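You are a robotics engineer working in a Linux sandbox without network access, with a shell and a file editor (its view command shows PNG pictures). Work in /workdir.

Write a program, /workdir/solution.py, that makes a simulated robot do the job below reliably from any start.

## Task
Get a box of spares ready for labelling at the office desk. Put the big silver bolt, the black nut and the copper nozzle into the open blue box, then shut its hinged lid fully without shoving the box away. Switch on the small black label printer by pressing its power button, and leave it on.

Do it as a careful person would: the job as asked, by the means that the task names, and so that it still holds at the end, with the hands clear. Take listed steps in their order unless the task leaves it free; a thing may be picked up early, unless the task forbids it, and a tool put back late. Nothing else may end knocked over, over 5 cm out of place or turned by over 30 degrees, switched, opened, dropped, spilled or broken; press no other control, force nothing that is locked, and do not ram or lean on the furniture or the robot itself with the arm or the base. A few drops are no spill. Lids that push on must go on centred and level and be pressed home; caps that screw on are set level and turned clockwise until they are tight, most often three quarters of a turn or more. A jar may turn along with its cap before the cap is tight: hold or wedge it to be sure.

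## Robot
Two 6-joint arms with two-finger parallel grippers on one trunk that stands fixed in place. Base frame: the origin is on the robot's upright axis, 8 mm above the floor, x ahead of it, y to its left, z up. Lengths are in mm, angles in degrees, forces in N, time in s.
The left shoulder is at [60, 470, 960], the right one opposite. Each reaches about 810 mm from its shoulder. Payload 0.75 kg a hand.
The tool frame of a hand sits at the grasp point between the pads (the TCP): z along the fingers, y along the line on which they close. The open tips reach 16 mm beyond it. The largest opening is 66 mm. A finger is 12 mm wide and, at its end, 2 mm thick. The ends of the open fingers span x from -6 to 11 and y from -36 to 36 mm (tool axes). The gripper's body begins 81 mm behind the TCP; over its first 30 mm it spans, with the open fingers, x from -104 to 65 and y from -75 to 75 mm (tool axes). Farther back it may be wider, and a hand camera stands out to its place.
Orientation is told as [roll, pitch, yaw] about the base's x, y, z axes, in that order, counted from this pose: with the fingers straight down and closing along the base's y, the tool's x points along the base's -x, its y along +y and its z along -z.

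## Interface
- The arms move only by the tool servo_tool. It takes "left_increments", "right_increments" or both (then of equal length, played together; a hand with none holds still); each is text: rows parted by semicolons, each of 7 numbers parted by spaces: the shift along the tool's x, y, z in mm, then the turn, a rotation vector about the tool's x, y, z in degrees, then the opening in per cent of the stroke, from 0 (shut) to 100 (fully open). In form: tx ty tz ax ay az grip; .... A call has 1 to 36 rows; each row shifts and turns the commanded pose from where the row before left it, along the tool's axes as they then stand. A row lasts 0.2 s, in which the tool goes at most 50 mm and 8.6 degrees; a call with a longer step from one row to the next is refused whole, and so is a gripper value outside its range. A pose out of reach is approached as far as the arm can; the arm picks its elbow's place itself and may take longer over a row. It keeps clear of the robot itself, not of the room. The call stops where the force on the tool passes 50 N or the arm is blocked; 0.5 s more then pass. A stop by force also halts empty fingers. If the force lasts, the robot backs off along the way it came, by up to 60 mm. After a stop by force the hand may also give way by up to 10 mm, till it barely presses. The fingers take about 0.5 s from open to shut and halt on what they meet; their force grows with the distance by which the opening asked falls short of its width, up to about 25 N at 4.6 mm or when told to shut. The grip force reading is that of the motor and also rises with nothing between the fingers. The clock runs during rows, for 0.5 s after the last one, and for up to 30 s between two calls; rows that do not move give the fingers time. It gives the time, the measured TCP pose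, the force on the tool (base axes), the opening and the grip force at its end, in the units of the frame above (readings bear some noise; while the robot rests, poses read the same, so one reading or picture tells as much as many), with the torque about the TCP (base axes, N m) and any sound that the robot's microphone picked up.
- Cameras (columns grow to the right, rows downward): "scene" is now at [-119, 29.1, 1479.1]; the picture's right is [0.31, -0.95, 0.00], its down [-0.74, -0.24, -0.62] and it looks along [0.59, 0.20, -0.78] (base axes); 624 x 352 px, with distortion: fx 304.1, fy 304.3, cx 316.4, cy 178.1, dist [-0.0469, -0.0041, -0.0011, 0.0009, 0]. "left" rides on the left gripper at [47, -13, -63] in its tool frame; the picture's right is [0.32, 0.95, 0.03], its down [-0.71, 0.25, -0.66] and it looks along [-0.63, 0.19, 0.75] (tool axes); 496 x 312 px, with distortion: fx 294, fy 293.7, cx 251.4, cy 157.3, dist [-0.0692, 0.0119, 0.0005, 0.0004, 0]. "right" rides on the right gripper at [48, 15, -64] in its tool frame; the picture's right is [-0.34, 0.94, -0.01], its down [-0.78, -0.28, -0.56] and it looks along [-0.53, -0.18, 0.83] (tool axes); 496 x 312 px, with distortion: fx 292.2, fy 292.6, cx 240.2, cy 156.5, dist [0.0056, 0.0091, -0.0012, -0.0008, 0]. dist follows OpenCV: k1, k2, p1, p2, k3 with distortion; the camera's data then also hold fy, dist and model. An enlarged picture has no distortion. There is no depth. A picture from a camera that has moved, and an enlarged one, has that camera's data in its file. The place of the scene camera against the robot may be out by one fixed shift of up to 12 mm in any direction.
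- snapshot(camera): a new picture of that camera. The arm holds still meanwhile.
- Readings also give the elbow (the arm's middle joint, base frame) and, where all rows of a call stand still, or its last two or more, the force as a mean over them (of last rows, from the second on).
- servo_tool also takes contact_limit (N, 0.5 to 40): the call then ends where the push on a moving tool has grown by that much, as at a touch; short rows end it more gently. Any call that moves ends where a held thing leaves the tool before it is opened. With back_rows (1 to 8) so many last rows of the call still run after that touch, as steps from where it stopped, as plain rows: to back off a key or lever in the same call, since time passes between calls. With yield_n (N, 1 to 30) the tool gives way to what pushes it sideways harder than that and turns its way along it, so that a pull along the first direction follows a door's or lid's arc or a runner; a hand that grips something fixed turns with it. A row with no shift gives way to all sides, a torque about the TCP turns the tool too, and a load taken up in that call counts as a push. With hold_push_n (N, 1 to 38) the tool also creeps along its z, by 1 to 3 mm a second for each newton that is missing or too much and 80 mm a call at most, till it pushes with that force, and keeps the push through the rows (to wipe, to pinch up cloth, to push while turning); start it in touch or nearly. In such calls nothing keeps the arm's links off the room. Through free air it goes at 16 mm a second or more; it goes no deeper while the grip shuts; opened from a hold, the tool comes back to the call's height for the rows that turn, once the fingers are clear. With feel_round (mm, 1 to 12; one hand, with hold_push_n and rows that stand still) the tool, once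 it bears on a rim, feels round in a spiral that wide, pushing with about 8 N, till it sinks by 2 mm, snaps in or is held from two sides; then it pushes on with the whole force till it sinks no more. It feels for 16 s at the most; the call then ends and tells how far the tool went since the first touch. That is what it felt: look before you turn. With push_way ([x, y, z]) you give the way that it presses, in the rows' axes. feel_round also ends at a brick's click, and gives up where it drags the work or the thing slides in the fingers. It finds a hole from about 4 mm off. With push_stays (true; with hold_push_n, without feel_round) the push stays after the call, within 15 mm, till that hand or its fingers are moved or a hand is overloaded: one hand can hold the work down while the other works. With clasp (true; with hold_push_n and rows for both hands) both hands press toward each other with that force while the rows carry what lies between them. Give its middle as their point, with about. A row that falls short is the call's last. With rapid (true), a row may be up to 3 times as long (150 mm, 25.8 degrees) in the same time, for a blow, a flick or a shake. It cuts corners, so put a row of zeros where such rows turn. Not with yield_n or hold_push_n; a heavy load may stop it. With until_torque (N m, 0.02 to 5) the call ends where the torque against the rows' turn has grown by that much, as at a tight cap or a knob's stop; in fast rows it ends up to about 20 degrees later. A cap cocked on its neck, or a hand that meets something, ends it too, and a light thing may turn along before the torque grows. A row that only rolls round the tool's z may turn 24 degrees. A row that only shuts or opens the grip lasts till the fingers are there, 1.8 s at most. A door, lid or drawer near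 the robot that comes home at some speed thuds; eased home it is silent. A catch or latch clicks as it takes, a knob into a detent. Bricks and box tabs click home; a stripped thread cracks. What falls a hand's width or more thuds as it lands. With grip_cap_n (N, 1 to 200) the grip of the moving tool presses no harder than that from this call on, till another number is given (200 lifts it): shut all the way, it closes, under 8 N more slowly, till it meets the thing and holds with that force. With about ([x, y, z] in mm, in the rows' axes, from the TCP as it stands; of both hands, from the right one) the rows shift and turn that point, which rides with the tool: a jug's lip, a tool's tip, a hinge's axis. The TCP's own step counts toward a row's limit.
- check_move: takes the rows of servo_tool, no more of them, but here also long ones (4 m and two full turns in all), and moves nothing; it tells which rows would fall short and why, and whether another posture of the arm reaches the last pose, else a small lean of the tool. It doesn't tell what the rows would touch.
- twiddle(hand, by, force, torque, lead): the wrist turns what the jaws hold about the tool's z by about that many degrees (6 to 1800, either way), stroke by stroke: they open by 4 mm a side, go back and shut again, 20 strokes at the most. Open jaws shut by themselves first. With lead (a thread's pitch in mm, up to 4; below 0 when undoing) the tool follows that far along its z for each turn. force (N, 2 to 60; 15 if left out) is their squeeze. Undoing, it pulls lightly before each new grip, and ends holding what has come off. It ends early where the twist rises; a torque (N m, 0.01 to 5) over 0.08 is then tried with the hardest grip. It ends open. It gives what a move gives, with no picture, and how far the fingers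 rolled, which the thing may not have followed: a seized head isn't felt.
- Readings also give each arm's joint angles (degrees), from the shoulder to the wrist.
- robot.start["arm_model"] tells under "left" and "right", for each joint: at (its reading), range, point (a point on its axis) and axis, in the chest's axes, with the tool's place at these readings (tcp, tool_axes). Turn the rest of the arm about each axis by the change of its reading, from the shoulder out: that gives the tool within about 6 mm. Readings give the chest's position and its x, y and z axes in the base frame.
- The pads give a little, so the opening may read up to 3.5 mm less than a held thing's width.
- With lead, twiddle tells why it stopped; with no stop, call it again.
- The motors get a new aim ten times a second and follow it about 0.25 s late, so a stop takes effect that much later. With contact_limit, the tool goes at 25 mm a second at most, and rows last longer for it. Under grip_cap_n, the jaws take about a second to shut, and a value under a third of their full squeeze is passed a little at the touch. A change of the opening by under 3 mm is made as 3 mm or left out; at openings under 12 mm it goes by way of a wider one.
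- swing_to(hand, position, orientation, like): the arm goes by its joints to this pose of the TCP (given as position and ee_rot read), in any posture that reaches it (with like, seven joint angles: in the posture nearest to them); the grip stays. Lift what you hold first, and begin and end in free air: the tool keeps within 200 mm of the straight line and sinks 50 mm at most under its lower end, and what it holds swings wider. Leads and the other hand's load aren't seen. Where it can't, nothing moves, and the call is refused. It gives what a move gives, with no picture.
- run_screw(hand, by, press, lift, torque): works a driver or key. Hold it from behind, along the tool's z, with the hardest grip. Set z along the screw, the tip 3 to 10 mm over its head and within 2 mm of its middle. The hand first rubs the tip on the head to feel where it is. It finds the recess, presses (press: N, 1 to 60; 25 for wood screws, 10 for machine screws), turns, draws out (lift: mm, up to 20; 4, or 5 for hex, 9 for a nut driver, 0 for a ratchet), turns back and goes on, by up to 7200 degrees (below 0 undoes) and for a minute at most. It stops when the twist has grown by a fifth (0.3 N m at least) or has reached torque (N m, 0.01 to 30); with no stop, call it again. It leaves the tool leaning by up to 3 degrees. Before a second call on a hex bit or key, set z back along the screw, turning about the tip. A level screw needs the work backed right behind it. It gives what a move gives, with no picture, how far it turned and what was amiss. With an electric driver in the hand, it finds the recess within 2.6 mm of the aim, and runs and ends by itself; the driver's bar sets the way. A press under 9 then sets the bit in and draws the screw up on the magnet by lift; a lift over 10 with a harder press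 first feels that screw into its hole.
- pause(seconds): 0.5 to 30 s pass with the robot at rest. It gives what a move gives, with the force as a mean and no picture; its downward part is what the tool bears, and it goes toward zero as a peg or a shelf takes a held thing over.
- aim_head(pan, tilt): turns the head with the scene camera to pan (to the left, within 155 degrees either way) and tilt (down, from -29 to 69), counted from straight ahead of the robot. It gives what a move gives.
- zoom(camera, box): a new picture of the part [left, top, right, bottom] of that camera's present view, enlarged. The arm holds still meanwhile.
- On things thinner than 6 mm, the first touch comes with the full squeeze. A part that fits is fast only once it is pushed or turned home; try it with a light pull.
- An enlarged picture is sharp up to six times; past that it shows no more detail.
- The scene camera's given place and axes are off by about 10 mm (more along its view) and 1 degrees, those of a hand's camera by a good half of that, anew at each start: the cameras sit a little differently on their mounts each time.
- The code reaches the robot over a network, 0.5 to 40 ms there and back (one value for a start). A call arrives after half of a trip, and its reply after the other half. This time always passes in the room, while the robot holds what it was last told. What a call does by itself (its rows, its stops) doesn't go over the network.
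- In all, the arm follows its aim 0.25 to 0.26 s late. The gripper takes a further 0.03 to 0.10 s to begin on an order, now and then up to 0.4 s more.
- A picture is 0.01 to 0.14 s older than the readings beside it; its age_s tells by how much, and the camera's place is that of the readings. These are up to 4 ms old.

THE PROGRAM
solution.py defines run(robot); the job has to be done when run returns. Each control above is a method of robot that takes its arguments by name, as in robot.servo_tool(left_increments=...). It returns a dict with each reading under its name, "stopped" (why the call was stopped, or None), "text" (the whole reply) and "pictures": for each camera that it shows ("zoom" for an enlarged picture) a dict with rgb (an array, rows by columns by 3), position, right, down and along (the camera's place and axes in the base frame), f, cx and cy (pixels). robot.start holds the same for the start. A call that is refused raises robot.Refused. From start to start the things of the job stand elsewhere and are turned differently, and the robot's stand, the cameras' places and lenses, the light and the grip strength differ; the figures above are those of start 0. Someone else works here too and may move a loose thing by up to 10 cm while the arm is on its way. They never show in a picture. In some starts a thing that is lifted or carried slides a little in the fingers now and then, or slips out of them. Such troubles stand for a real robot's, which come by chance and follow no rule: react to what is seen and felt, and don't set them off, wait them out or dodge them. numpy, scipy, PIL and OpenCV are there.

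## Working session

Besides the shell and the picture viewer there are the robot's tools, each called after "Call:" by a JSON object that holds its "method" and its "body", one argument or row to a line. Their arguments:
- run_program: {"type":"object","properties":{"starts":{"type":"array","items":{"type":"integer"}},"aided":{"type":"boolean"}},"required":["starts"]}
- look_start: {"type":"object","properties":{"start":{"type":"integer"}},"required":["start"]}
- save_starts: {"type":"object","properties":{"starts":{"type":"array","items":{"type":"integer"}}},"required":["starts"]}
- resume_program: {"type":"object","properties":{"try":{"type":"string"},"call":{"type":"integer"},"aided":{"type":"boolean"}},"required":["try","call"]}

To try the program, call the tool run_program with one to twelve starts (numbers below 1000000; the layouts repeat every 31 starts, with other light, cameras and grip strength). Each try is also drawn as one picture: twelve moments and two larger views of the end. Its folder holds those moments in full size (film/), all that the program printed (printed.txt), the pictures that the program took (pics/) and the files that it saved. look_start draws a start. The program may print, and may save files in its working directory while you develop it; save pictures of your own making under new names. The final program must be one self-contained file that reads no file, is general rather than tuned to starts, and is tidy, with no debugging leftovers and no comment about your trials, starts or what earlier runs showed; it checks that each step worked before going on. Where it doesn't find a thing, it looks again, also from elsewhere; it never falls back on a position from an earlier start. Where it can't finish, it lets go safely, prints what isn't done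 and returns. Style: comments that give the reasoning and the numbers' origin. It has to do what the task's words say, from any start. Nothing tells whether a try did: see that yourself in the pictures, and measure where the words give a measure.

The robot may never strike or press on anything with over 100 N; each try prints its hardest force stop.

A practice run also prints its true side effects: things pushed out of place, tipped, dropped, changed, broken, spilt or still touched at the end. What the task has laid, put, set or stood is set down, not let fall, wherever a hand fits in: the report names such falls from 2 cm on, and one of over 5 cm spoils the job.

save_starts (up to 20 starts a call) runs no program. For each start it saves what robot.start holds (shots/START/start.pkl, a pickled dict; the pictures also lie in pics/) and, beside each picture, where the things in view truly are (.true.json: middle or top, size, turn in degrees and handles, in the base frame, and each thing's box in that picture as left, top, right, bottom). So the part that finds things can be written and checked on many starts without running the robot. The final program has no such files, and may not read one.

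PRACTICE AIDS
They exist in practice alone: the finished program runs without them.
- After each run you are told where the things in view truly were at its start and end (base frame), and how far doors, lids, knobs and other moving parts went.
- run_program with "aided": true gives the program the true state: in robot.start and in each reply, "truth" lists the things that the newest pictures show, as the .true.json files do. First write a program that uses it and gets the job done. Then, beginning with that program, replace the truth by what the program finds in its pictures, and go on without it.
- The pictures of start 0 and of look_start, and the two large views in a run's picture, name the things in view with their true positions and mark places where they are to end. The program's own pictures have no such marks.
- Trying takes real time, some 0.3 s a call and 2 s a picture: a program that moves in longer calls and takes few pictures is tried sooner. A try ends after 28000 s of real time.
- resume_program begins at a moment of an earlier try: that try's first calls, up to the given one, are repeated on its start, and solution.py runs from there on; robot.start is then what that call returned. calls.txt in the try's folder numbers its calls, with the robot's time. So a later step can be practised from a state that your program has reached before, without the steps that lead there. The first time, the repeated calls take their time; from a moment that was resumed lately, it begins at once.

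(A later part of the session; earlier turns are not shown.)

View /workdir/runs/041_start209/film.png

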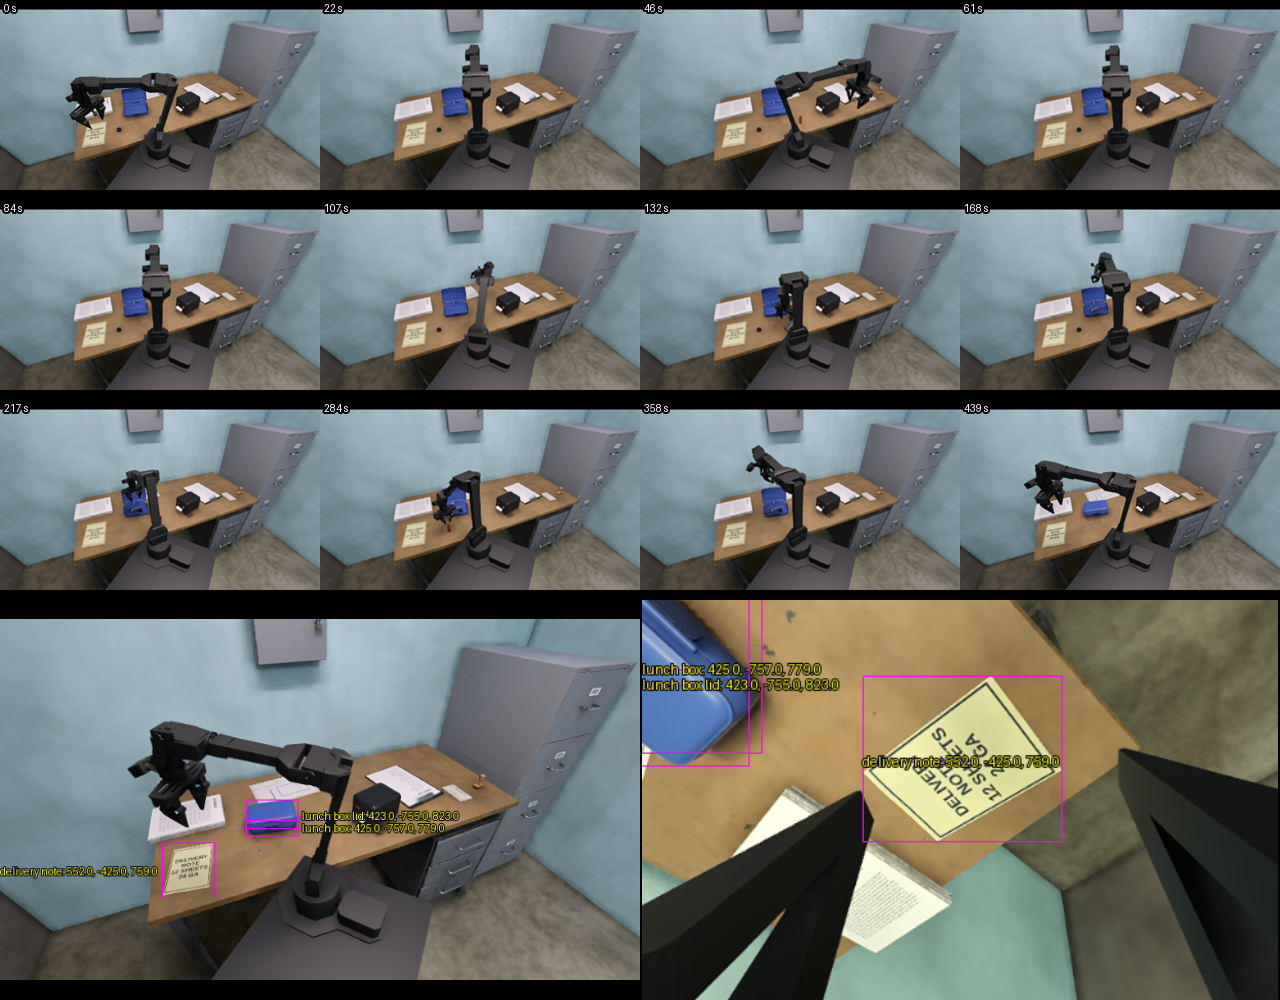

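```bash
cd /workdir && cp -r src src_bak41 && awk 'length>120 {c[FILENAME]++} END{for(f in c) print f, c[f]}' src/*.py; python -m pyflakes --version; python -m black --version; cat src/b_kin.py src/c_shapes.py
```

```text
src/g_room.py 1
src/i_scout.py 2
src/j_job.py 1
src/h_plans.py 2
# ---------------------------------------------------------------------------- geometry

def turn(axis, degrees):
    """Rotation matrices about the x (0), y (1) or z (2) axis, one for each angle given."""
    angle = np.radians(degrees)
    i, j = (axis + 1) % 3, (axis + 2) % 3
    matrix = np.zeros(np.shape(angle) + (3, 3))
    matrix[..., axis, axis] = 1
    matrix[..., i, i] = matrix[..., j, j] = np.cos(angle)
    matrix[..., j, i] = np.sin(angle)
    matrix[..., i, j] = -matrix[..., j, i]
    return matrix


def rotation(vector):
    """Rotation matrix of a rotation vector in degrees."""
    return cv2.Rodrigues(np.radians(np.asarray(vector, float)))[0]


def length(vectors):
    return np.linalg.norm(vectors, axis=-1)


def unit(vectors):
    return vectors / np.maximum(length(vectors), 1e-9)[..., None]


def wrap(degrees):
    return (degrees + 180) % 360 - 180


def bearing(vector):
    return np.degrees(np.arctan2(vector[..., 1], vector[..., 0]))


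def grid(*ranges):
    """All combinations of the values, as one array for each range."""
    return [values.ravel().astype(float) for values in np.meshgrid(*ranges, indexing="ij")]


def tool_axes(yaw, pitch=0.0, lean=0.0):
    """Axes of a tool that points down, then is pitched about its closing line, leant and turned."""
    return turn(2, yaw) @ turn(0, lean) @ turn(1, pitch) @ np.diag([-1.0, 1.0, -1.0])


# ---------------------------------------------------------------------------- the arms

# Link lengths and joint ranges as arm_model gives them, without its third joint, which is fixed.
# The left arm counts its three roll joints the other way round.
SENSE = {"left": -1.0, "right": 1.0}
SHOULDER = {"left": np.array([60.0, 470.0, 960.0]), "right": np.array([60.0, -470.0, 960.0])}
UPPER_ARM, FOREARM, WRIST_TO_TCP, UPPER_ARM_CRANK = 305.85, 300.0, 200.0, 11.23
# The ranges keep a margin for the joints' errors. The elbow stays bent by 32 degrees at least:
# on a straighter arm, friction alone reads as nearly the 50 N that stop a call.
JOINT_LOW = np.array([-170.0, -95.0, 32.0, -168.0, -98.0, -165.0])
JOINT_HIGH = np.array([170.0, 66.0, 168.0, 168.0, 120.0, 165.0])
FULL_OPENING = 66.0
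TIP = np.array([2.5, 0.0, 16.0])  # middle of the fingers' ends, in tool axes
TIP_HALF_WIDTH = 5.5


def nearer_hands(point):
    return sorted(HANDS, key=lambda hand: length(point - SHOULDER[hand]))


def forward(hand, joints):
    """TCP, tool axes and elbow for joint angles (..., 6)."""
    q = np.moveaxis(np.asarray(joints, float), -1, 0)
    sense = SENSE[hand]
    waist = turn(2, sense * q[0])
    elbow = SHOULDER[hand] + (waist @ turn(1, q[1] + UPPER_ARM_CRANK))[..., 2] * UPPER_ARM
    forearm = waist @ turn(1, q[1] + q[2])
    axes = forearm @ turn(2, sense * q[3]) @ turn(1, q[4]) @ turn(2, sense * q[5])
    return elbow + forearm[..., 2] * FOREARM + axes[..., 2] * WRIST_TO_TCP, axes, elbow


def inverse(hand, tcp, axes, near=None):
    """Joint angles (elbow up) for tool poses; NaN where a pose is out of reach.

    Of the wrist's two solutions it gives the one nearer to `near`, else the less rolled one.
    """
    sense = SENSE[hand]
    wrist = tcp - axes[..., 2] * WRIST_TO_TCP - SHOULDER[hand]
    span = length(wrist)

    def corner(side, opposite):
        cosine = (side ** 2 + span ** 2 - opposite ** 2) / (2 * side * span)
        return np.degrees(np.arccos(np.where(np.abs(cosine) <= 1, cosine, np.nan)))

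    waist = bearing(wrist)
    slope = np.degrees(np.arctan2(length(wrist[..., :2]), wrist[..., 2]))
    shoulder = slope - corner(UPPER_ARM, FOREARM) - UPPER_ARM_CRANK
    forearm = slope + corner(FOREARM, UPPER_ARM)
    rest = np.swapaxes(turn(2, waist) @ turn(1, forearm), -1, -2) @ axes
    roll = sense * bearing(rest[..., 2])
    bend = np.degrees(np.arccos(np.clip(rest[..., 2, 2], -1, 1)))
    twist = sense * np.degrees(np.arctan2(rest[..., 2, 1], -rest[..., 2, 0]))
    flip = np.abs(wrap(roll - (0.0 if near is None else near[..., 3]))) > 90
    return np.stack([sense * waist, shoulder, forearm - shoulder, wrap(roll + 180 * flip),
                     np.where(flip, -bend, bend), wrap(twist + 180 * flip)], axis=-1)


def strain(joints):
    """Cost of a posture: it rises near full stretch and a straight wrist, inf out of range."""
    allowed = np.all((joints >= JOINT_LOW) & (joints <= JOINT_HIGH), axis=-1)
    cost = (0.5 * np.maximum(58 - joints[..., 2], 0) + 0.5 * np.maximum(joints[..., 2] - 145, 0)
            + 0.8 * np.maximum(22 - np.abs(joints[..., 4]), 0)
            + 0.3 * np.maximum(np.abs(joints[..., 5]) - 150, 0))
    return np.where(allowed, cost, np.inf)


def weight_moments(joints):
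    """Rough moments (N m) of the arm's own weight about its joints; only two of them matter."""
    upper = np.sin(np.radians(joints[..., 1] + UPPER_ARM_CRANK))
    fore = np.sin(np.radians(joints[..., 1] + joints[..., 2]))
    moments = np.zeros(np.shape(joints))
    moments[..., 2] = 5.0 * fore
    moments[..., 1] = 7.2 * upper + 5.0 * fore
    return moments


def motor_lag(joints, heading):
    """How far the command must lead joints that move in the sense `heading` (+1 or -1 each).

    The motors are springs that bear weight and friction. The figures come from comparing
    commands with readings: a lowering shoulder tracks, a rising one trails by up to 3 degrees.
    """
    moments = weight_moments(joints)
    friction = np.array([0.15, 0.47, 0.42, 0.18, 0.25, 0.15]) + [0, 0.09, 0, 0, 0, 0] * np.abs(moments)
    droop = np.array([0, 0.1, 0, 0, 0, 0]) + [0, 0.15, 0.1, 0, 0, 0] * moments
    return heading * friction - droop


# ---------------------------------------------------------------------------- the things' shapes
#
# A shape is a few convex solids in the thing's own axes, with the origin on the desk. The
# measures come from fitting these solids to enlarged pictures; `size` scales them (all over,
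# and in length alone), since the things vary by some percent. A solid's tint is the mix of red,
# green and blue that is higher inside its outline than outside; shiny solids have none.

DARK, LIGHT, SHINY = np.full(3, -0.58), np.full(3, 0.58), np.zeros(3)
BLUE, COPPER = np.array([-0.8, -0.1, 0.9]), np.array([0.75, -1.0, -0.2])


def ring(radius, height, corners=16):
    """A regular polygon with a side facing x."""
    angles = (np.arange(corners) + 0.5) * 2 * np.pi / corners
    return np.stack([radius * np.cos(angles), radius * np.sin(angles), np.full(corners, height)], -1)


def prism(radius, bottom, top, corners=16):
    return np.vstack([ring(radius, bottom, corners), ring(radius, top, corners)])


def rounded_solid(half_length, half_width, radius, layers, blunting):
    """Rounded rectangles at each (inset, height); the corners' radius shrinks with the inset."""
    solid = []
    for inset, height in layers:
        points = ring(radius - blunting * inset, height, 20)
        straight = np.array([half_length, half_width]) - radius - (1 - blunting) * inset
        points[:, :2] += np.sign(points[:, :2]) * straight
        solid.append(points)
    return np.vstack(solid)


def block(low, high):
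    """An upright block between two corners, as (middle, axes, half sizes)."""
    low, high = np.array(low, float), np.array(high, float)
    return (low + high) / 2, np.eye(3), (high - low) / 2


def moved_blocks(blocks, axes, origin, scale=1.0):
    return [(origin + axes @ middle * scale, axes @ own, half * scale) for middle, own, half in blocks]


def ramp(values, zero, one):
    return np.clip((values - zero) / (one - zero), 0, 1)


class Shape:
    """Each kind also gives its `span`, the `height` of its middle, `tints`, `solids`, `likeness`."""
    joined = 1       # so many of the first solids share one outline; the rest are details on it
    period = 360     # the turn after which it looks the same again
    looseness = 0.4  # mm by which its true outline may differ from these solids'
    sure_match = 0.65  # share of its outline that clutter matches at most
    size_spread = (0.06, 0.001)

    def shows(self, index, points, eye):
        """Which points of a solid's outline can be seen from `eye`, in the thing's axes."""
        return np.full(len(points), True)

    def blocks(self, size, lid):
        return [block(solid.min(0), solid.max(0)) for solid in self.solids(size, lid)[:self.joined]]


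class Box(Shape):
    """The hinge runs along x on the +y side; the lid's own axes start from the hinge."""
    tints, joined, span, height, looseness = (BLUE, BLUE), 2, 230.0, 60.0, 0.6
    HALF_LENGTH, HALF_WIDTH, CORNER, RIM, FLOOR = 105.5, 69.5, 26.0, 42.0, 3.6
    HINGE, LID_WIDTH, LID_DEPTH, BEVEL = np.array([0.0, 71.0, 44.3]), 141.5, 28.7, 11.2
    OPEN, AJAR = 105.0, 2.5  # the lid's angles on its stop and on its latch
    HEADROOM = 63.0  # from floor to shut lid, less 3.5 mm for the error in a part's measured height

    def solids(self, size, lid):
        outline = self.HALF_LENGTH, self.HALF_WIDTH, self.CORNER
        tray = rounded_solid(*outline, [(9, 0), (6.7, 7), (0, self.RIM)], 0.4)
        cover = rounded_solid(*outline, [(0.4, 0.6), (3.5, 23.6), (self.BEVEL, self.LID_DEPTH)], 0.4)
        cover[:, 1] += self.HALF_WIDTH - self.LID_WIDTH
        return [tray * size[0], (cover @ turn(0, lid) + self.HINGE) * size[0]]

    def shows(self, index, points, eye):
        """Latch and hinge stand out from the plain outline."""
        return (np.abs(points[:, 0]) > 38) & (length((points - self.HINGE)[:, 1:]) > 10)

    def blocks(self, size, lid):
        """The four walls, then the lid and its latch."""
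        x, y, z, front = self.HALF_LENGTH, self.HALF_WIDTH, self.RIM + 1, -self.LID_WIDTH
        walls = [block((-x, -y, 0), (6 - x, y, z)), block((x - 6, -y, 0), (x, y, z)),
                 block((-x, -y - 2, 0), (x, 6 - y, z)), block((-x, y - 6, 0), (x, y + 4, z + 3))]
        cover = [block((-x, front, 0), (x, 0, self.LID_DEPTH)), block((-35, front - 6, 0), (35, front, 10))]
        return moved_blocks(walls + moved_blocks(cover, turn(0, -lid), self.HINGE), np.eye(3), 0, size[0])

    def likeness(self, view):
        return view.blueness


class Printer(Shape):
    """The body, and on its front (-y) the power button and the label that sticks out."""
    tints, span, height, looseness = (DARK, LIGHT, LIGHT), 190.0, 65.0, 0.6
    size_spread, sure_match = (0.006, 0.001), 0.72
    FRONT, TOP = -84.8, 129.7
    BUTTON, LAMP = np.array([35.2, -88.9, 83.8]), np.array([35.2, -85.5, 101.0])

    def solids(self, size, lid):
        edge = [(18.8 * (1 - np.cos(a)), 18.8 * (1 - np.sin(a))) for a in np.radians([10, 45, 80])]
        layers = [(inset, z) for inset, drop in edge for z in (13 + drop, self.TOP - drop)]
        button = prism(7.1, 0, 4) @ turn(0, 90.0) + self.BUTTON
        label = np.array([(x, y, z) for x in (-33, 33) for y, z in ((self.FRONT, 56.5), (-105.5, 47.2))])
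        return [solid * size[0] for solid in (rounded_solid(64.1, 84.8, 18.8, layers, 1), button, label)]

    def shows(self, index, points, eye):
        """The lower edges are lost in the printer's shadow."""
        if index == 0:
            return points[:, 2] > 27
        return np.full(len(points), eye[1] < self.FRONT - 0.08 * length(eye))

    def blocks(self, size, lid):
        body, _, label = self.solids(size, lid)
        return [block(body.min(0) * [1, 1, 0], body.max(0)), block(label.min(0), label.max(0))]

    def likeness(self, view):
        dull = np.minimum(view.greyness, ramp(view.brightness, 0.95, 0.7))
        return np.maximum(ramp(view.brightness, 0.5, 0.3), dull) * (1 - view.blueness)


class Part(Shape):
    """A small part, built round its own axis z. It stands on its -z end, or lies along x."""
    slope = 0.0            # of its axis as it lies
    grip_places = (0.0,)   # on its axis; it balances at the first
    leans = (-24, -12, 0, 12, 24)  # of the fingers' closing line against the desk
    periods = (60, 360)    # standing, lying

    def __init__(self, standing):
        self.standing, self.period = standing, self.periods[not standing]
        self.posture = np.eye(3) if standing else turn(1, -90 - self.slope)
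        self.height = self.middle(np.ones(2))[2]

    def own_solids(self, size):
        return [solid * [1, 1, size[1]] * size[0] for solid in self.pieces]

    def sized_balls(self, size):
        """Balls (x, y, z, radius) that fill the part, in its own axes."""
        return self.balls * [1, 1, size[1], 1] * size[0]

    def middle(self, size):
        return -UP * (np.vstack(self.own_solids(size)) @ self.posture[2]).min()

    def solids(self, size, lid):
        return [solid @ self.posture.T + self.middle(size) for solid in self.own_solids(size)]

    def shows(self, index, points, eye):
        """A flat detail on an end shows only from that side."""
        end = self.pieces[index][:, 2]
        facing = np.sign(end[0]) * unit(eye - self.height * UP) @ self.posture[:, 2]
        return np.full(len(points), np.ptp(end) > 0 or facing > 0.25)

    def closing_yaws(self):
        """Turns of the tool against the part at which the fingers close squarely on it."""
        return np.arange(0, 360, 10 if self.standing else 180)


class Nut(Part):
    """A six-sided body, and on each face its rim and its hole."""
    tints, span, width, periods = (SHINY,) * 5, 36.0, 28.6, (60, 180)
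    pieces = [prism(16.5, -7.6, 7.6, 6)] + [ring(radius, z, 6) for radius in (16.5, 9) for z in (-7.6, 7.6)]
    balls, leans = np.c_[ring(9, 0, 6), np.full(6, 8.0)], (-10, 0, 10)

    @property
    def sure_match(self):
        """On its edge it is a plain oblong, like a piece of many things."""
        return 0.68 if self.standing else 0.82

    def closing_yaws(self):
        return 90 + np.arange(0, 360, self.period)

    def likeness(self, view):
        dull = view.greyness * ramp(view.brightness, 1.45, 1.25)  # glare makes it light grey
        return np.maximum(dull, ramp(view.brightness, 0.55, 0.3) * (1 - view.redness)) * (1 - view.blueness)


class Bolt(Part):
    """Head, shank, and the head's upper flat."""
    tints, joined, span, width, looseness = (SHINY,) * 3, 2, 70.0, 20.0, 0.7
    slope, sure_match, grip_places = 4.3, 0.72, (-9.5, 6.0, 22.0, 38.0, -22.0)
    pieces = prism(17.6, -46, -33.2, 6), prism(9, -33.2, 46.3), prism(17.6, -46, -33.2, 6)[[0, 5, 6, 11]]
    balls = np.array([(0, 0, -36, 17.5)] + [(0, 0, z, 10) for z in range(-20, 41, 12)])

    def likeness(self, view):
        """Only its upper facets are grey; the others mirror the desk."""
        dull = np.maximum(view.greyness, 0.5 * ramp(view.brightness, 0.8, 0.5) * (1 - view.redness))
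        return dull * (1 - view.blueness)


class Nozzle(Part):
    """A tube, and the dark bore at each end, which tells a standing one from a lying one."""
    tints, span, width, periods = (COPPER, DARK, DARK), 50.0, 22.0, (1, 360)
    size_spread, grip_places = (0.07, 0.08), (0.0, 9.0)
    pieces = np.vstack([prism(11, -30, 8), ring(8.3, 30)]), ring(6.3, 30), ring(9, -30)
    balls = np.array([(0, 0, z, 12) for z in range(-22, 23, 11)])

    def likeness(self, view):
        return view.redness


class Fingers(Shape):
    """Both fingers in tool axes, as wedges; here `lid` is the opening."""
    tints, joined, span, looseness = (DARK, DARK), 2, 60.0, 0.15
    WEDGE = np.array([(x, y, 16) for x in (-2.2, 7.8) for y in (0.3, 1.7)]
                     + [(x, y, -48.4) for x in (-25, 20.7) for y in (6.5, 30.1)])

    def solids(self, size, lid):
        return [(self.WEDGE + [0, lid / 2, 0]) * [1, side, 1] for side in (-1, 1)]

    def shows(self, index, points, eye):
        return points[:, 2] > -25
python3.13: No module named pyflakes
python3.13: No module named black
```

```bash
cd /workdir && cat src/d_vision.py
```

```text
# ---------------------------------------------------------------------------- pictures

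def blocked(blocks, eye, points):
    """Whether any of the blocks lies between the eye and each point."""
    ways = np.float32(points - eye)
    starts = np.float32(eye if np.ndim(eye) == 1 else np.broadcast_to(eye, ways.shape)).reshape(-1, 3)
    hit = np.zeros(ways.size // 3, bool)
    for middle, axes, half in blocks:
        start = np.float32(axes.T @ (starts - middle).T)
        pace = 1 / (np.float32(axes.T) @ ways.reshape(-1, 3).T + np.float32(1e-12))
        spread = np.abs(np.float32(half)[:, None] * pace)
        hit |= np.maximum((-start * pace - spread).max(0), 0) < np.minimum((spread - start * pace).min(0), 1)
    return hit.reshape(ways.shape[:-1])


def paint(canvas, pixels, value):
    """Fill the convex hull of the pixels."""
    hull = cv2.convexHull(np.round(16 * np.clip(pixels, -9000, 9000)).astype(np.int32))
    cv2.fillConvexPoly(canvas, hull, value, shift=4)


def edge_grain(picture):
    """Squared gradients at twice their angle, so that edges of either sign point the same way."""
    dx, dy = (np.atleast_3d(cv2.Sobel(picture, -1, i, 1 - i, scale=1 / 8)) for i in (1, 0))
    return np.dstack([(dx * dx - dy * dy).sum(-1), 2 * (dx * dy).sum(-1)])


def arm_errors(terms, joints):
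    """True less read joint angles: an offset for each joint, and sag of shoulder and elbow."""
    return terms[..., :6] + terms[..., 6:] @ np.eye(6)[1:3] * weight_moments(joints)


class View:
    """An enlarged (so undistorted) picture, with the place that its camera is said to have."""

    def __init__(self, camera, picture, readings=None):
        self.camera, self.readings = camera, readings
        self.rgb = cv2.GaussianBlur(picture["rgb"].astype(np.float32), (0, 0), 0.7)
        self.size = np.array(self.rgb.shape[1::-1])
        self.focal, self.centre = picture["f"], np.array([picture["cx"], picture["cy"]])
        self.eye = np.array(picture["position"], float)
        self.axes = Rotation.from_matrix(
            np.array([picture[key] for key in ("right", "down", "along")], float).T).as_matrix()
        self.unhidden = np.ones(self.rgb.shape[:2], np.uint8)
        self.screens = []   # blocks of the robot that may hide things
        self.unknowns = []  # where the world keeps this camera's errors
        if readings is not None:
            tcp, tool, _ = forward(camera, readings)
            self.eye, self.axes = (self.eye - tcp) @ tool, tool.T @ self.axes
        # Thin edges, all counted alike: a shiny part's are faint, and a shadow's strong.
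        edges = cv2.Canny(np.uint8(cv2.GaussianBlur(self.rgb, (0, 0), 0.7)), 16, 36, L2gradient=True)
        self.grain = unit(edge_grain(self.rgb)) * (edges[..., None] > 0)
        self._classify()

    def _classify(self):
        """Colour classes from ratios to the desk's brown, which takes out light and colour cast."""
        red, green, blue = np.moveaxis(np.log(cv2.GaussianBlur(self.rgb, (0, 0), 1.0) + 8), -1, 0)
        warmth, rust, light = red - blue, red - green, self.rgb.mean(-1)
        wood = (warmth > 0.17) & (rust > 0) & (rust < 0.32) & (rust < 0.6 * warmth) & (light > 70)
        if wood.mean() > 0.03:
            desk_warmth, desk_rust, desk_light = (np.median(tone[wood]) for tone in (warmth, rust, light))
        else:
            desk_warmth, desk_rust, desk_light = 0.4, 0.15, 150.0
        self.blueness = np.minimum(ramp(blue - green, 0.14, 0.28), ramp(-warmth, 0.2, 0.45))
        self.greyness = ramp(warmth / desk_warmth, 0.75, 0.4)
        self.brightness = light / desk_light
        # Copper that mirrors the blue box looks dark purple.
        purple = ramp(rust - desk_rust, -0.16, -0.04) * ramp(blue - green, 0.05, 0.2) * ramp(self.brightness, 0.7, 0.5)
        self.redness = np.maximum(ramp(rust - desk_rust, 0.1, 0.22), purple)
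        self.greenness = green - (red + blue) / 2
        desk = (1 - self.greyness) * ramp(self.brightness, 0.15, 0.3) * ramp(self.brightness, 1.5, 1.3)
        self.bareness = np.maximum(desk, self.blueness)  # what a part may lie on

    def without_pixels(self):
        """A copy that is light enough to keep: the layers of one picture take 10 MB."""
        twin = copy.copy(self)
        twin.rgb = twin.grain = twin.unhidden = twin.brightness = twin.bareness = None
        twin.blueness = twin.greyness = twin.redness = twin.greenness = None
        return twin

    def mounted(self, errors):
        """The camera's place and axes on its mount, given its lasting and its passing errors."""
        shift, tilt = np.split(errors[..., :6] + errors[..., 6:12], 2, axis=-1)
        return (self.eye + shift @ self.axes.T,
                self.axes @ turn(0, tilt[..., 0]) @ turn(1, tilt[..., 1]) @ turn(2, tilt[..., 2]))

    def pose(self, errors):
        """The same in the base frame; for a hand's camera the arm's errors follow those twelve."""
        eye, axes = self.mounted(errors)
        if self.readings is None:
            return eye, axes
        tcp, tool, _ = forward(self.camera, self.readings + arm_errors(errors[..., 12:], self.readings))
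        return tcp + (tool @ eye[..., None])[..., 0], tool @ axes

    def project(self, points, eye, axes):
        """Pixels and depths of points (..., n, 3)."""
        local = (points - eye[..., None, :]) @ axes
        return self.centre + self.focal * local[..., :2] / np.maximum(local[..., 2:], 4), local[..., 2]

    def cast(self, pixels, eye, axes, level):
        """Where the rays of pixels meet a level, or else a point far out on them."""
        rays = np.insert((pixels - self.centre) / self.focal, 2, 1, axis=-1) @ axes.T
        return eye + rays * (level - eye[2]) / np.minimum(rays[..., 2:], -0.05)

    def sampled(self, layer, pixels):
        nearest = np.clip(np.nan_to_num(pixels) + 0.5, 0, self.size - 1).astype(int)
        return layer[nearest[..., 1], nearest[..., 0]]

    def in_sight(self, pixels, margin=2):
        within = np.all((pixels >= margin) & (pixels <= self.size - 1 - margin), axis=-1)
        return within & (self.sampled(self.unhidden, pixels) > 0)


# A sighting's values: the thing's place (x, y, lift over the desk, yaw, lid), the pixels by which
# blur swells its outline, its two sizes, the desk's height, and then the camera's errors.
X, Y, LIFT, YAW, LID, SWELL = range(6)
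PLACE, SIZE, DESK, CAMERA = slice(0, 5), slice(6, 8), 8, slice(9, None)


class Sighting:
    """One thing in one picture: points of its outline, and the edges that go with them."""

    def __init__(self, view, shape, guess, covariance):
        self.view, self.shape = view, shape
        self.guess, self.values = guess, guess.copy()
        self.precision = np.linalg.inv(covariance)
        self.seen = 0.0    # share of the outline that is in sight
        self.match = 0.0   # share of that which lies on edges
        self.detail = 0.4  # the same for the details alone; middling while none are in sight
        self.worst = 0.0   # the same for the direction of outline that matches least
        self.colour = 0.0  # how well the silhouette covers the thing's colour
        self.ground = 0.0  # share of the outline that has bare desk or tray beside it

    def _placed(self, points, values):
        """The thing's points and the camera in one frame."""
        if isinstance(self.shape, Fingers):
            return points, *self.view.mounted(values[..., CAMERA])
        origin = values[..., :3] + values[..., DESK, None] * UP
        return points @ turn(2, -values[..., YAW]) + origin[..., None, :], *self.view.pose(values[..., CAMERA])

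    def outlines(self):
        return [self.view.project(*self._placed(solid, self.values))[0]
                for solid in self.shape.solids(self.values[SIZE], self.values[LID])[:self.shape.joined]]

    def misses(self, values):
        """Pixels by which the outline lies outside its edges, for values (..., n)."""
        change = values[..., [LID, SIZE.start, SIZE.start + 1]] - self.form
        points = self.points + np.tensordot(change, self.flex, 1)
        pixels = self.view.project(*self._placed(points, values))[0]
        return ((pixels - self.edges) * self.normals).sum(-1) + values[..., SWELL, None]

    def linearised(self, values):
        misses = self.misses(values + 1e-3 * np.eye(len(values) + 1, len(values), -1))
        return misses[0], (misses[1:] - misses[0]).T / 1e-3

    def _trace(self, screens):
        """Spread points over the outline as it is now thought to be; keep those in sight."""
        shape, view, size, lid = self.shape, self.view, self.values[SIZE], self.values[LID]
        solids = shape.solids(size, lid)
        corners = np.vstack(solids)
        placed, eye, axes = self._placed(corners, self.values)
        pixels = view.project(placed, eye, axes)[0]
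        own_eye = (eye - self.values[:3] - self.values[DESK] * UP) @ turn(2, self.values[YAW])
        firsts = np.cumsum([0] + [len(solid) for solid in solids])
        hulls = [first + cv2.convexHull(np.float32(pixels[first:last]), returnPoints=False)[:, 0]
                 for first, last in zip(firsts, firsts[1:])]
        sides = [pixels[np.roll(hull, -1)] - pixels[hull] for hull in hulls]
        outward = [unit(side) @ [[0, -1], [1, 0]] for side in sides]
        mixes, normals, owners = [], [], []
        for index, hull in enumerate(hulls):
            way = np.r_[0, np.cumsum(length(sides[index]))]
            stops = np.interp(np.arange(1, way[-1], np.clip(way[-1] / 80, 3, 8)), way, np.arange(len(way)))
            side, share = stops.astype(int), stops[:, None] % 1
            pick = np.eye(len(corners))
            mix = pick[hull[side]] * (1 - share) + pick[np.roll(hull, -1)[side]] * share
            keep = shape.shows(index, mix @ corners, own_eye)
            for other in range(shape.joined):
                outside = (((mix @ pixels)[:, None] - pixels[hulls[other]]) * outward[other]).sum(-1).max(-1)
                if other != index:
                    keep &= (outside if index < shape.joined else np.abs(outside)) > 2
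            mixes.append(mix[keep])
            normals.append(outward[index][side[keep]])
            owners += [index] * keep.sum()
        mix = np.vstack(mixes)
        pixels, depths = view.project(mix @ placed, eye, axes)
        keep = view.in_sight(pixels) & (depths > 20) & ~blocked(screens, eye, mix @ placed)
        outer = np.less(owners, shape.joined)
        self.seen, mix = keep[outer].sum() / max(outer.sum(), 1), mix[keep]
        self.form, self.points = np.r_[lid, size], mix @ corners
        self.flex = np.array([mix @ (np.vstack(shape.solids(size + step[1:], lid + step[0])) - corners)
                              for step in 1e-3 * np.eye(3)]) / 1e-3
        self.edges, self.normals, self.owners = pixels[keep], np.vstack(normals)[keep], np.array(owners, int)[keep]
        self.scale = view.focal / depths[keep]  # pixels to the mm
        self.noise = np.hypot(0.4, shape.looseness * self.scale)

    def _snap(self, reach):
        """Move each point along its normal to the best edge within about `reach` mm."""
        reach = np.clip(reach * self.scale, 2.5 * self.noise, 45)
        steps = np.arange(-np.ceil(1.5 * reach.max()) - 2, np.ceil(1.5 * reach.max()) + 3)
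        spots = self.edges[:, None] + steps[:, None] * self.normals[:, None]
        aside = 1.5 * self.normals[:, None] @ [[0, -1], [1, 0]]
        lanes = np.array([cv2.remap(self.view.rgb, np.float32(spots + k * aside), None, cv2.INTER_LINEAR,
                                    borderMode=cv2.BORDER_REPLICATE) for k in (-1, 0, 1)])
        fall = -np.gradient(lanes.mean(0), axis=1)
        tints = np.array(self.shape.tints)[self.owners, None]
        strength = np.where(tints.any(-1), (fall * tints).sum(-1), length(fall))
        # Edges that cross the outline at a slant count less; so do strong ones beyond a point.
        strength = (strength - length(lanes[2] - lanes[0]) / 3) * self.view.in_sight(spots, 1)
        if isinstance(self.shape, Box):  # an edge with blue beyond it only parts light from shade
            beyond = spots + (np.maximum(3 * self.scale, 4)[:, None] * self.normals)[:, None]
            strength *= 1 - cv2.remap(self.view.blueness, np.float32(beyond), None, cv2.INTER_LINEAR)
        before, here, after = strength[:, :-2], strength[:, 1:-1], strength[:, 2:]
        merit = (np.sqrt(np.maximum(here - 1.5, 0)) * (here >= np.maximum(before, after))
                 * np.exp(-(steps[1:-1] / reach[:, None]) ** 2))
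        best = np.arange(len(merit)), merit.argmax(1)
        peak = (after[best] - before[best]) / (4 * here[best] - 2 * (before[best] + after[best]) + 1e-6)
        self.found = merit[best] > 0.1
        self.edges = self.edges + (self.found * (steps[1:-1][best[1]] + peak))[:, None] * self.normals
        return reach

    def fit(self, screens, reach):
        """Pull the outline onto the picture's edges, from up to `reach` mm away."""
        for share in (1, 0.7, 0.45, 0.25, 0.1, 0):
            self._trace(screens)
            if len(self.points) < 12:
                self.seen = self.match = 0.0
                break
            tolerance = self._snap(share * reach)
            misses, slopes = self.linearised(self.values)
            step = np.zeros(len(self.values))
            for width in (2.5, 1.6, 1.2, 1.2):
                trust = self.found * np.maximum(1 - ((misses + slopes @ step) / (width * tolerance)) ** 2, 0) ** 2
                # Neighbouring points err alike, so a whole outline counts as 30 points at most.
                self.weights = trust / (tolerance / 2.5) ** 2 * min(30 / len(trust), 1)
                step = np.linalg.solve(self.precision + slopes.T * self.weights @ slopes,
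                                       self.precision @ (self.guess - self.values) - slopes.T @ (self.weights * misses))
            self.values = self.values + step
            self.match = trust.mean()
            self.worst = eigvalsh(self.normals.T * trust @ self.normals, self.normals.T @ self.normals + np.eye(2))[0]
            if np.sum(self.owners >= self.shape.joined) > 8:
                self.detail = trust[self.owners >= self.shape.joined].mean()
        else:
            beside = (self.edges + (2 + 7 * self.scale[:, None]) * self.normals)[self.owners < self.shape.joined]
            self.ground = self.view.sampled(self.view.bareness, beside).sum() / max(len(beside), 1)
        return self

    @property
    def merit(self):
        match = (0.75 * self.match + 0.25 * self.worst) * min(0.6 + 0.5 * self.seen, 1)
        oddness = 0.1 * max(self.surprise - 2.5, 0) + 0.03 * max(-2 - self.values[LID], 0)
        return match + 0.25 * self.detail + 0.25 * self.colour - oddness

    @property
    def surprise(self):
        """By how many standard deviations the fit left what was expected."""
        change = self.values - self.guess
        return np.sqrt(change @ self.precision @ change)

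    @property
    def promises(self):
        """Whether it is worth a closer look."""
        return self.match > 0.45 and self.worst > 0.4 - 0.5 * self.colour and self.colour > -0.05

    def convinces(self, expected):
        """Clutter reaches a match of 0.65, and along the desk's or a sheet's edges even more.

        So where the thing is not expected, its colour and its ends have to bear it out. In the
        tray there is no clutter, but a shiny part mirrors the blue and its outline is faint.
        """
        match = self.match - 0.6 * max(0.65 - self.seen, 0)  # the less is seen, the better it must fit
        if self.seen < 0.35 or self.surprise > 5 or self.values[LID] < -5 or self.colour < -0.1:
            return False
        if self.guess[LIFT] > 0:
            return match > (0.5 if expected else 0.6) and self.worst > 0.45
        if expected:
            return match > 0.62
        if match < self.shape.sure_match or self.detail < 0.35:
            return False
        if isinstance(self.shape, Bolt):  # the side of a pile of paper looks much like its shank
            return (self.worst > 0.6 and self.ground > 0.75 and self.seen > 0.5
                    or self.worst > 0.72 and self.detail > 0.8)
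        return self.worst > 0.4 and self.colour > 0.25 * self.seen


class Silhouettes:
    """Compares a shape's silhouette with the colours and edges of a shrunk picture."""
    SPAN, HALF = 32, 36  # pixels to which the thing is shrunk, and half the side of a template
    BORDER = 60          # unknown pixels all round, so that a thing may lie partly outside

    def __init__(self, view, eye, axes, shape, about, screens):
        self.view, self.eye, self.axes, self.shape = view, eye, axes, shape
        depth = max((about + shape.height * UP - eye) @ axes[:, 2], 60)
        self.shrink = min(self.SPAN * depth / (shape.span * view.focal), 1)
        like, self.ground = self._shrunk(shape.likeness(view)), self._shrunk(view.bareness)
        pixels = (np.dstack(np.indices(like.shape)[::-1]) - self.BORDER + 0.5) / self.shrink - 0.5
        self.spots = view.cast(pixels, eye, axes, about[2] + shape.height)
        known = view.in_sight(pixels) & ~blocked(screens, eye, self.spots)
        grain = cv2.GaussianBlur(self._shrunk(view.grain), (0, 0), 0.6) * 2 / self.shrink
        grain /= np.maximum(length(grain), 1)[..., None]
        self.evidence = np.float32(np.dstack([like, known, grain]) * known[..., None])

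    def _shrunk(self, layer):
        small = cv2.resize(np.float32(layer), None, fx=self.shrink, fy=self.shrink, interpolation=cv2.INTER_AREA)
        return cv2.copyMakeBorder(small, *[self.BORDER] * 4, cv2.BORDER_REPLICATE)

    def _template(self, outlines, edge_weight):
        """Colour inside the outlines counts for the thing; its lack, or colour around, against."""
        inside = np.zeros((6 * self.HALF + 3,) * 2, np.uint8)
        for outline in outlines:
            paint(inside, 3 * (outline * self.shrink + self.HALF) + 1, 255)
        inside = np.float32(cv2.blur(inside, (3, 3))[1::3, 1::3]) / 255
        around = cv2.dilate(inside, np.ones((9, 9))) - inside
        grain = edge_grain(inside)
        inside /= max(inside.sum(), 1)
        return np.dstack([1.5 * inside - around / max(around.sum(), 1), -0.5 * inside,
                          edge_weight * grain / max(length(grain).sum(), 1)])

    def _slide(self, template, cell, reach):
        """The best score of a template within `reach` of a cell, and the cell that has it."""
        half = self.HALF + reach
        row, column = np.clip(cell, half, np.array(self.ground.shape) - half - 1)
        patch = self.evidence[row - half:row + half + 1, column - half:column + half + 1]
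        scores = cv2.matchTemplate(patch, template, cv2.TM_CCORR)
        return scores.max(), np.array([row, column]) - reach + np.unravel_index(scores.argmax(), scores.shape)

    def colour_score(self, outlines):
        """1 for a silhouette that is all in sight and alone of its colour; -0.5 for bare desk."""
        cell = np.round((np.vstack(outlines).mean(0) + 0.5) * self.shrink - 0.5)
        middle = (cell + 0.5) / self.shrink - 0.5
        template = self._template([outline - middle for outline in outlines], 0)
        return self._slide(template, cell[::-1].astype(int) + self.BORDER, 0)[0]

    def _seeds(self, allowed):
        """Cells in patches of the colour, those on bare desk first; all over if the area is small."""
        allowed = allowed(self.spots) * self.evidence[..., 1]
        like = cv2.morphologyEx(self.evidence[..., 0], cv2.MORPH_TOPHAT, np.ones((2 * self.SPAN,) * 2))
        like += 0.5 * length(self.evidence[..., 2:])
        blobs = (cv2.GaussianBlur(like, (0, 0), 7) - cv2.GaussianBlur(like, (0, 0), 18)) * allowed
        cells = np.argwhere((blobs > 0.05) & (blobs == cv2.dilate(blobs, np.ones((19, 19)))))
        lattice = 26 * np.argwhere(cv2.blur(like * allowed, (26, 26))[::26, ::26] > 0.12)
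        blobs *= 0.03 + cv2.GaussianBlur(self.ground, (0, 0), 18) ** 3
        return sorted(cells, key=lambda cell: -blobs[tuple(cell)])[:9] + list(lattice) * (len(lattice) < 14)

    def search(self, solids, allowed):
        """The best few (x, y, yaw) among the spots for which `allowed` holds."""
        solids = [np.zeros((1, 3))] + [solid - self.shape.height * UP for solid in solids]

        def tried(cell, yaw, reach):
            middle, *outlines = (self.view.project(self.spots[tuple(cell)] + solid @ turn(2, -yaw),
                                                   self.eye, self.axes)[0] for solid in solids)
            score, cell = self._slide(self._template([outline - middle for outline in outlines], 2), cell, reach)
            return score, tuple(cell), yaw

        chosen = []
        for score, cell, yaw in sorted((tried(cell, yaw, 19) for cell in self._seeds(allowed)
                                        for yaw in range(0, self.shape.period, 12)), reverse=True):
            rivals = [other for _, near, other in chosen if length(np.subtract(cell, near)) < 0.4 * self.SPAN]
            if score > 0.2 and len(chosen) < 12 and all(abs(wrap(yaw - other)) > 40 for other in rivals):
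                chosen.append((score, cell, yaw))
        # Again from the better spots, since the perspective changes, and in finer turns.
        for step in (8, 4):
            chosen = [max(tried(cell, yaw + k * step, 6) for k in (-1, 0, 1)) for _, cell, yaw in chosen]
        return [(*self.spots[cell][:2], yaw) for score, cell, yaw in sorted(set(chosen), reverse=True)[:6]
                if score > 0.6 * max(chosen)[0]]
```

```bash
cd /workdir && cat src/e_world.py
```

```text
# ---------------------------------------------------------------------------- what is where

SHIFTED = 150.0  # how far from its known place a thing may be: moved by 100 mm, and errors


class Thing:
    """A thing of the job, as last sighted."""

    def __init__(self, world, name, shapes):
        self.world, self.name, self.shapes, self.shape = world, name, shapes, shapes[0]
        self.size_unknowns = world.add(np.ones(2), self.shape.size_spread)
        self.place_unknowns = self.sighting = self.last_seen = None
        self.found = self.in_tray = False

    @property
    def place(self):
        return self.world.values[self.place_unknowns]

    @property
    def size(self):
        return self.world.values[self.size_unknowns]

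    @property
    def origin(self):
        return self.place[:3] + self.world.desk * UP

    @property
    def axes(self):
        return turn(2, self.place[YAW])

    def locate(self, shape, place_unknowns):
        self.shape, self.place_unknowns, self.found = shape, place_unknowns, True
        self.in_tray = isinstance(shape, Part) and self.world.in_tray(self.origin)

    def suppose(self, shape, place):
        """Note where the hand has put it, until a picture tells better."""
        self.locate(shape, self.world.add(place, np.full(5, 30.0)))

    def forget(self):
        if self.found:
            self.last_seen, self.found, self.in_tray = self.origin, False, False

    def corners(self):
        return np.vstack(self.shape.solids(self.size, self.place[LID])) @ self.axes.T + self.origin

    def blocks(self, lid=None):
        own = self.shape.blocks(self.size, self.place[LID] if lid is None else lid)
        return moved_blocks(own, self.axes, self.origin)


class World:
    """The least-squares estimate of all unknowns from all sightings so far."""

    def __init__(self):
        self.values, self.guesses, self.spreads = np.zeros((3, 0))
        self.covariance = np.zeros((0, 0))
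        self.sightings, self.ties = [], []
        self.sites = []  # all places where things have been seen: there is desk between them
        self.finger_sightings = dict.fromkeys(HANDS, 0)
        self.desk_unknown = self.add([750.0], [25.0])  # an office desk's usual height
        self.mounts = {hand: self.add(np.zeros(6), [4, 4, 8, 0.6, 0.6, 0.6]) for hand in HANDS}
        self.mounts["scene"] = self.add(np.zeros(6), [11, 11, 15, 0.85, 0.85, 0.85])
        # Joint offsets grow toward the wrist; the last two are sags in degrees per N m.
        self.arm_terms = {hand: self.add([0, 0, 0, 0, 0, 0, 0.04, 0.06],
                                         [0.9, 0.9, 0.9, 2.2, 2.2, 2.5, 0.05, 0.1]) for hand in HANDS}
        self.turn_head()
        self.box = Thing(self, "box", [Box()])
        self.printer = Thing(self, "printer", [Printer()])
        bolt = Thing(self, "bolt", [Bolt(standing=False)])
        nut = Thing(self, "nut", [Nut(standing=True), Nut(standing=False)])
        nozzle = Thing(self, "nozzle", [Nozzle(standing=True), Nozzle(standing=False)])
        self.parts = [bolt, nut, nozzle]
        # The plainest come first: what has been found can't be mistaken for something else.
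        self.things = [self.box, self.printer, nozzle, bolt, nut]
        self.fingers = Thing(self, "fingers", [Fingers()])

    def add(self, guesses, spreads):
        """Make new unknowns; gives their indices."""
        first = len(self.values)
        self.values, self.guesses = np.r_[self.values, guesses], np.r_[self.guesses, guesses]
        self.spreads = np.r_[self.spreads, spreads]
        self.covariance = block_diag(self.covariance, np.diag(np.square(spreads)))
        return np.arange(first, len(self.values))

    def turn_head(self):
        """Part of the head camera's error is fixed to the trunk, and so changes with each turn."""
        self.head_play = self.add(np.zeros(6), np.repeat([4, 0.3], 3))

    @property
    def desk(self):
        return self.values[self.desk_unknown[0]]

    def joint_errors(self, hand, joints):
        return arm_errors(self.values[self.arm_terms[hand]], joints)

    def camera(self, view):
        return view.pose(self.values[view.unknowns])

    def admit(self, view):
        """Give a view its unknowns. Play in the wrist shakes a hand's camera anew each time."""
        if view.camera in HANDS:
            play = self.add(np.zeros(6), np.repeat([0.5, 0.15], 3))
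            view.unknowns = np.r_[self.mounts[view.camera], play, self.arm_terms[view.camera]]
        else:
            view.unknowns = np.r_[self.mounts[view.camera], self.head_play]

    def _fingers(self, view, opening):
        return self.sighting(view, self.fingers, self.fingers.shape, [0, 0, 0, 0, opening], np.full(5, 0.3))

    def fit_fingers(self, view, opening):
        """The outline of the open fingers tells how the camera sits on its hand."""
        known = self.finger_sightings[view.camera]
        if opening > FULL_OPENING - 3 and known < 3:
            sighting = self._fingers(view, opening).fit([], 2 if known else 12)
            if sighting.match > 0.8:
                self.accept(self.fingers, sighting)
                self.finger_sightings[view.camera] += 1

    def mask_fingers(self, view, opening):
        for outline in self._fingers(view, opening).outlines():
            paint(view.unhidden, outline, 0)
        view.unhidden = cv2.erode(view.unhidden, np.ones((11, 11)))

    def blocks(self, but=()):
        return [one for thing in self.things if thing.found and thing not in but for one in thing.blocks()]

    def in_tray(self, point):
        if not self.box.found:
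            return False
        x, y, _ = np.abs((point - self.box.origin) @ self.box.axes) / self.box.size[0]
        return x < Box.HALF_LENGTH and y < Box.HALF_WIDTH

    def box_misfit(self, view):
        """The share of blue beside the box and of desk in it; for views that hide its outline."""
        box, (eye, axes) = self.box, self.camera(view)
        pixels = np.transpose(grid(*(range(2, side, 4) for side in view.size)))
        ends = view.cast(pixels, eye, axes, self.desk)
        shown = view.in_sight(pixels) & ~blocked(view.screens, eye, ends)
        column, row = pixels[shown].astype(int).T
        half = np.array([Box.HALF_LENGTH, Box.HALF_WIDTH, Box.RIM / 2]) * box.size[0]
        both = [(box.origin + half[2] * UP, box.axes, half), box.blocks()[4]]
        core, rind = (blocked([(*where, size + more) for *where, size in both], eye, ends[shown]) for more in (-12, 8))
        blue = view.blueness[row, column] > 0.6
        desk = view.bareness[row, column] - view.blueness[row, column] > 0.8
        return (np.sum(blue & ~rind) + np.sum(desk & core)) / max(np.sum(blue | core), 0.08 * len(pixels))

    def sighting(self, view, thing, shape, place, spread):
        """A sighting to be fitted, of a thing that is thought to be at `place`."""
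        shared = np.r_[thing.size_unknowns, self.desk_unknown, view.unknowns]
        covariance = block_diag(np.diag(np.square(np.r_[spread, 0.3])), self.covariance[np.ix_(shared, shared)])
        return Sighting(view, shape, np.r_[place, 0, self.values[shared]], covariance)

    def accept(self, thing, sighting, unmoved=False):
        """Take a sighting in. It has a place of its own, tied to the last unless the thing moved.

        If the thing is held to be `unmoved`, a sighting that says otherwise is dropped instead.
        """
        own = self.add(sighting.guess[:6], np.diag(sighting.precision)[:6] ** -0.5)
        unknowns = np.r_[own, thing.size_unknowns, self.desk_unknown, sighting.view.unknowns]
        self.values[unknowns], sighting.view = sighting.values, sighting.view.without_pixels()
        self.sightings.append((sighting, unknowns))
        self.solve()
        if thing is self.fingers:
            return
        last, new = thing.place_unknowns, own[PLACE]
        stayed = thing.found and thing.shape is sighting.shape and self._tie(last, new, thing.shape)
        if unmoved and not stayed:
            self.sightings.pop()
            self.solve()
            return
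        thing.sighting = sighting
        thing.locate(sighting.shape, new)
        if thing is self.box and last is not None and not stayed:
            self._move_contents(self.values[last], self.values[new])
        if all(length(thing.origin - site) > 40 for site in self.sites):
            self.sites.append(thing.origin)

    def _tie(self, last, new, shape):
        step = np.zeros((5, len(self.values)))
        step[range(5), new], step[range(5), last] = 1, -1
        change = step @ self.values
        whole_turns = np.zeros(5)
        period = min(shape.period, 180)  # a thing taken back to front has not moved either
        whole_turns[YAW] = np.round(change[YAW] / period) * period
        change -= whole_turns
        slack = np.array([0.4, 0.4, 0.4, 60 / shape.span, 0.3]) * (4 if isinstance(shape, Bolt) else 1)
        if change @ np.linalg.solve(step @ self.covariance @ step.T + np.diag(slack ** 2), change) < 30:
            self.ties.append((last, new, whole_turns, slack))
            self.solve()
            return True
        return False

    def _move_contents(self, last, new):
        """What lies in the box goes along with it."""
        twist = wrap(2 * (new[YAW] - last[YAW])) / 2
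        for part in self.parts:
            if part.in_tray:
                spot = new[:3] + turn(2, twist) @ (part.place[:3] - last[:3])
                part.suppose(part.shape, np.r_[spot, part.place[YAW] + twist, 0])

    def solve(self):
        for _ in range(6):
            normal = np.diag(self.spreads ** -2.0)
            pull = normal @ (self.guesses - self.values)
            for sighting, unknowns in self.sightings:
                misses, slopes = sighting.linearised(self.values[unknowns])
                # Sound sightings leave 5 to 20 here; one at odds with the rest counts less.
                weights = sighting.weights * min(40 / (sighting.weights @ misses ** 2), 1)
                normal[np.ix_(unknowns, unknowns)] += slopes.T * weights @ slopes
                pull[unknowns] -= slopes.T @ (weights * misses)
            for last, new, whole_turns, slack in self.ties:
                change = self.values[new] - self.values[last] - whole_turns
                weights = slack ** -2.0
                both = np.r_[last, new]
                normal[np.ix_(both, both)] += np.kron([[1, -1], [-1, 1]], np.diag(weights))
                pull[both] += np.r_[weights * change, -weights * change]
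            self.covariance = np.linalg.inv(normal)
            step = self.covariance @ pull
            self.values = self.values + step
            if step @ pull < 0.5:
                break


class Search:
    """Looks for a thing, lying one way up, in one picture."""
    JOGS = np.array([(0.14, 0, 0), (0, 0.05, -5), (0, 0.06, 0)])  # spans along x and y, degrees

    def __init__(self, world, view, thing, shape, about):
        self.world, self.view, self.thing, self.shape = world, view, thing, shape
        self.screens = view.screens + world.blocks(but=[thing])
        self.silhouettes = Silhouettes(view, *world.camera(view), shape, about, self.screens)

    def fitted(self, x, y, yaw, lid):
        boxed = isinstance(self.shape, Part) and self.world.in_tray(np.array([x, y, 0]))
        # A lid past upright lies on its stop. That has to count: edge-on, it mirrors the desk.
        lid, lid_spread = (Box.OPEN, 1.5) if lid > 95 else (lid, 10)
        place = [x, y, Box.FLOOR * boxed, yaw, lid]
        spread = [100, 100, 1.5 if boxed else 0.4, 30, lid_spread]
        sighting = self.world.sighting(self.view, self.thing, self.shape, place, spread)
        sighting.fit(self.screens, 0.04 * self.shape.span + 1)
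        sighting.colour = self.silhouettes.colour_score(sighting.outlines())
        return sighting

    def jogged(self, sighting, along, across, twist):
        """The better of a sighting and a new fit from a little aside."""
        yaw, lid = sighting.values[[YAW, LID]]
        x, y, _ = sighting.values[:3] + turn(2, yaw) @ [along, across, 0] * self.shape.span
        return max(sighting, self.fitted(x, y, yaw + twist, lid), key=lambda one: one.merit)

    def polished(self, sighting):
        """A middling fit may cling to a facet or a shadow: jog it while that helps."""
        for _ in range(3):
            before = sighting.merit
            for jog in np.r_[self.JOGS, -self.JOGS]:
                if 0.4 < sighting.match < 0.87:
                    sighting = self.jogged(sighting, *jog)
            if sighting.merit < before + 0.03:
                break
        return sighting

    def candidates(self, allowed, lid):
        solids = self.shape.solids(self.thing.size, lid)[:self.shape.joined]
        starts = self.silhouettes.search(solids, allowed)
        if self.thing.found and self.thing.shape is self.shape:  # it may only have been nudged
            x, y, _, yaw, _ = self.thing.place
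            starts += [(x + dx, y + dy, yaw) for dx, dy, _ in ring(0.1 * self.shape.span, 0, 6)]
        found = [self.fitted(*start, lid) for start in starts]
        found.sort(key=lambda sighting: -sighting.merit)
        best = [self.polished(self.jogged(sighting, 0, 0, 180)) for sighting in found[:2]]
        return best + [self.fitted(*one.values[[X, Y, YAW, LID]] + [0, 0, 180, 0]) for one in best] + found[2:]


def candidates(world, view, thing, about, within):
    """Whatever looks like the thing within some distance of a spot on the desk, best first."""
    if thing is not world.box:
        lids = [0.0]
    elif thing.found:
        lids = [thing.place[LID]]
    else:
        lids = [Box.OPEN, 70.0] + [35.0, Box.AJAR] * (thing.last_seen is not None)
    found = [sighting for shape in thing.shapes for lid in lids
             for sighting in Search(world, view, thing, shape, about).candidates(
                 lambda spots: length((spots - about)[..., :2]) < within, lid)]

    def rank(sighting):
        """In doubt, a thing is as it was, and the printer faces whoever sits at the desk."""
        yaw = sighting.values[YAW]
        if thing is world.printer:
            spot = np.r_[sighting.values[:2], world.desk]
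            likely = abs(wrap(yaw + 90 - bearing(spot - SHOULDER[nearer_hands(spot)[0]]))) < 90
        else:
            likely = thing.sighting is not None and abs(wrap(yaw - thing.sighting.values[YAW])) < 45
        return sighting.merit + 0.1 * sighting.ground + (0.06 + 0.07 * likely) * (sighting.shape is thing.shape)

    found.sort(key=rank, reverse=True)
    return [one for k, one in enumerate(found)
            if all(length((one.values - better.values)[:2]) > one.shape.span / 2 for better in found[:k])]


def confirm(world, view, thing):
    """Take in a thing if the picture shows it where it was. Gives the sighting in any case."""
    search = Search(world, view, thing, thing.shape, thing.origin)
    sighting = search.polished(search.fitted(*thing.place[[X, Y, YAW, LID]]))
    if sighting.convinces(expected=length((sighting.values[:3] - thing.place[:3])[:2]) < 6):
        world.accept(thing, sighting)
    return sighting


def discover(world, view, thing, about, within, unmoved=False):
    """Take in a thing if the picture shows it near a spot. Tells whether it does."""
    for sighting in candidates(world, view, thing, about, within)[:3]:
        if sighting.convinces(expected=False):
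            world.accept(thing, sighting, unmoved)
            return thing.sighting is sighting
    return False
```

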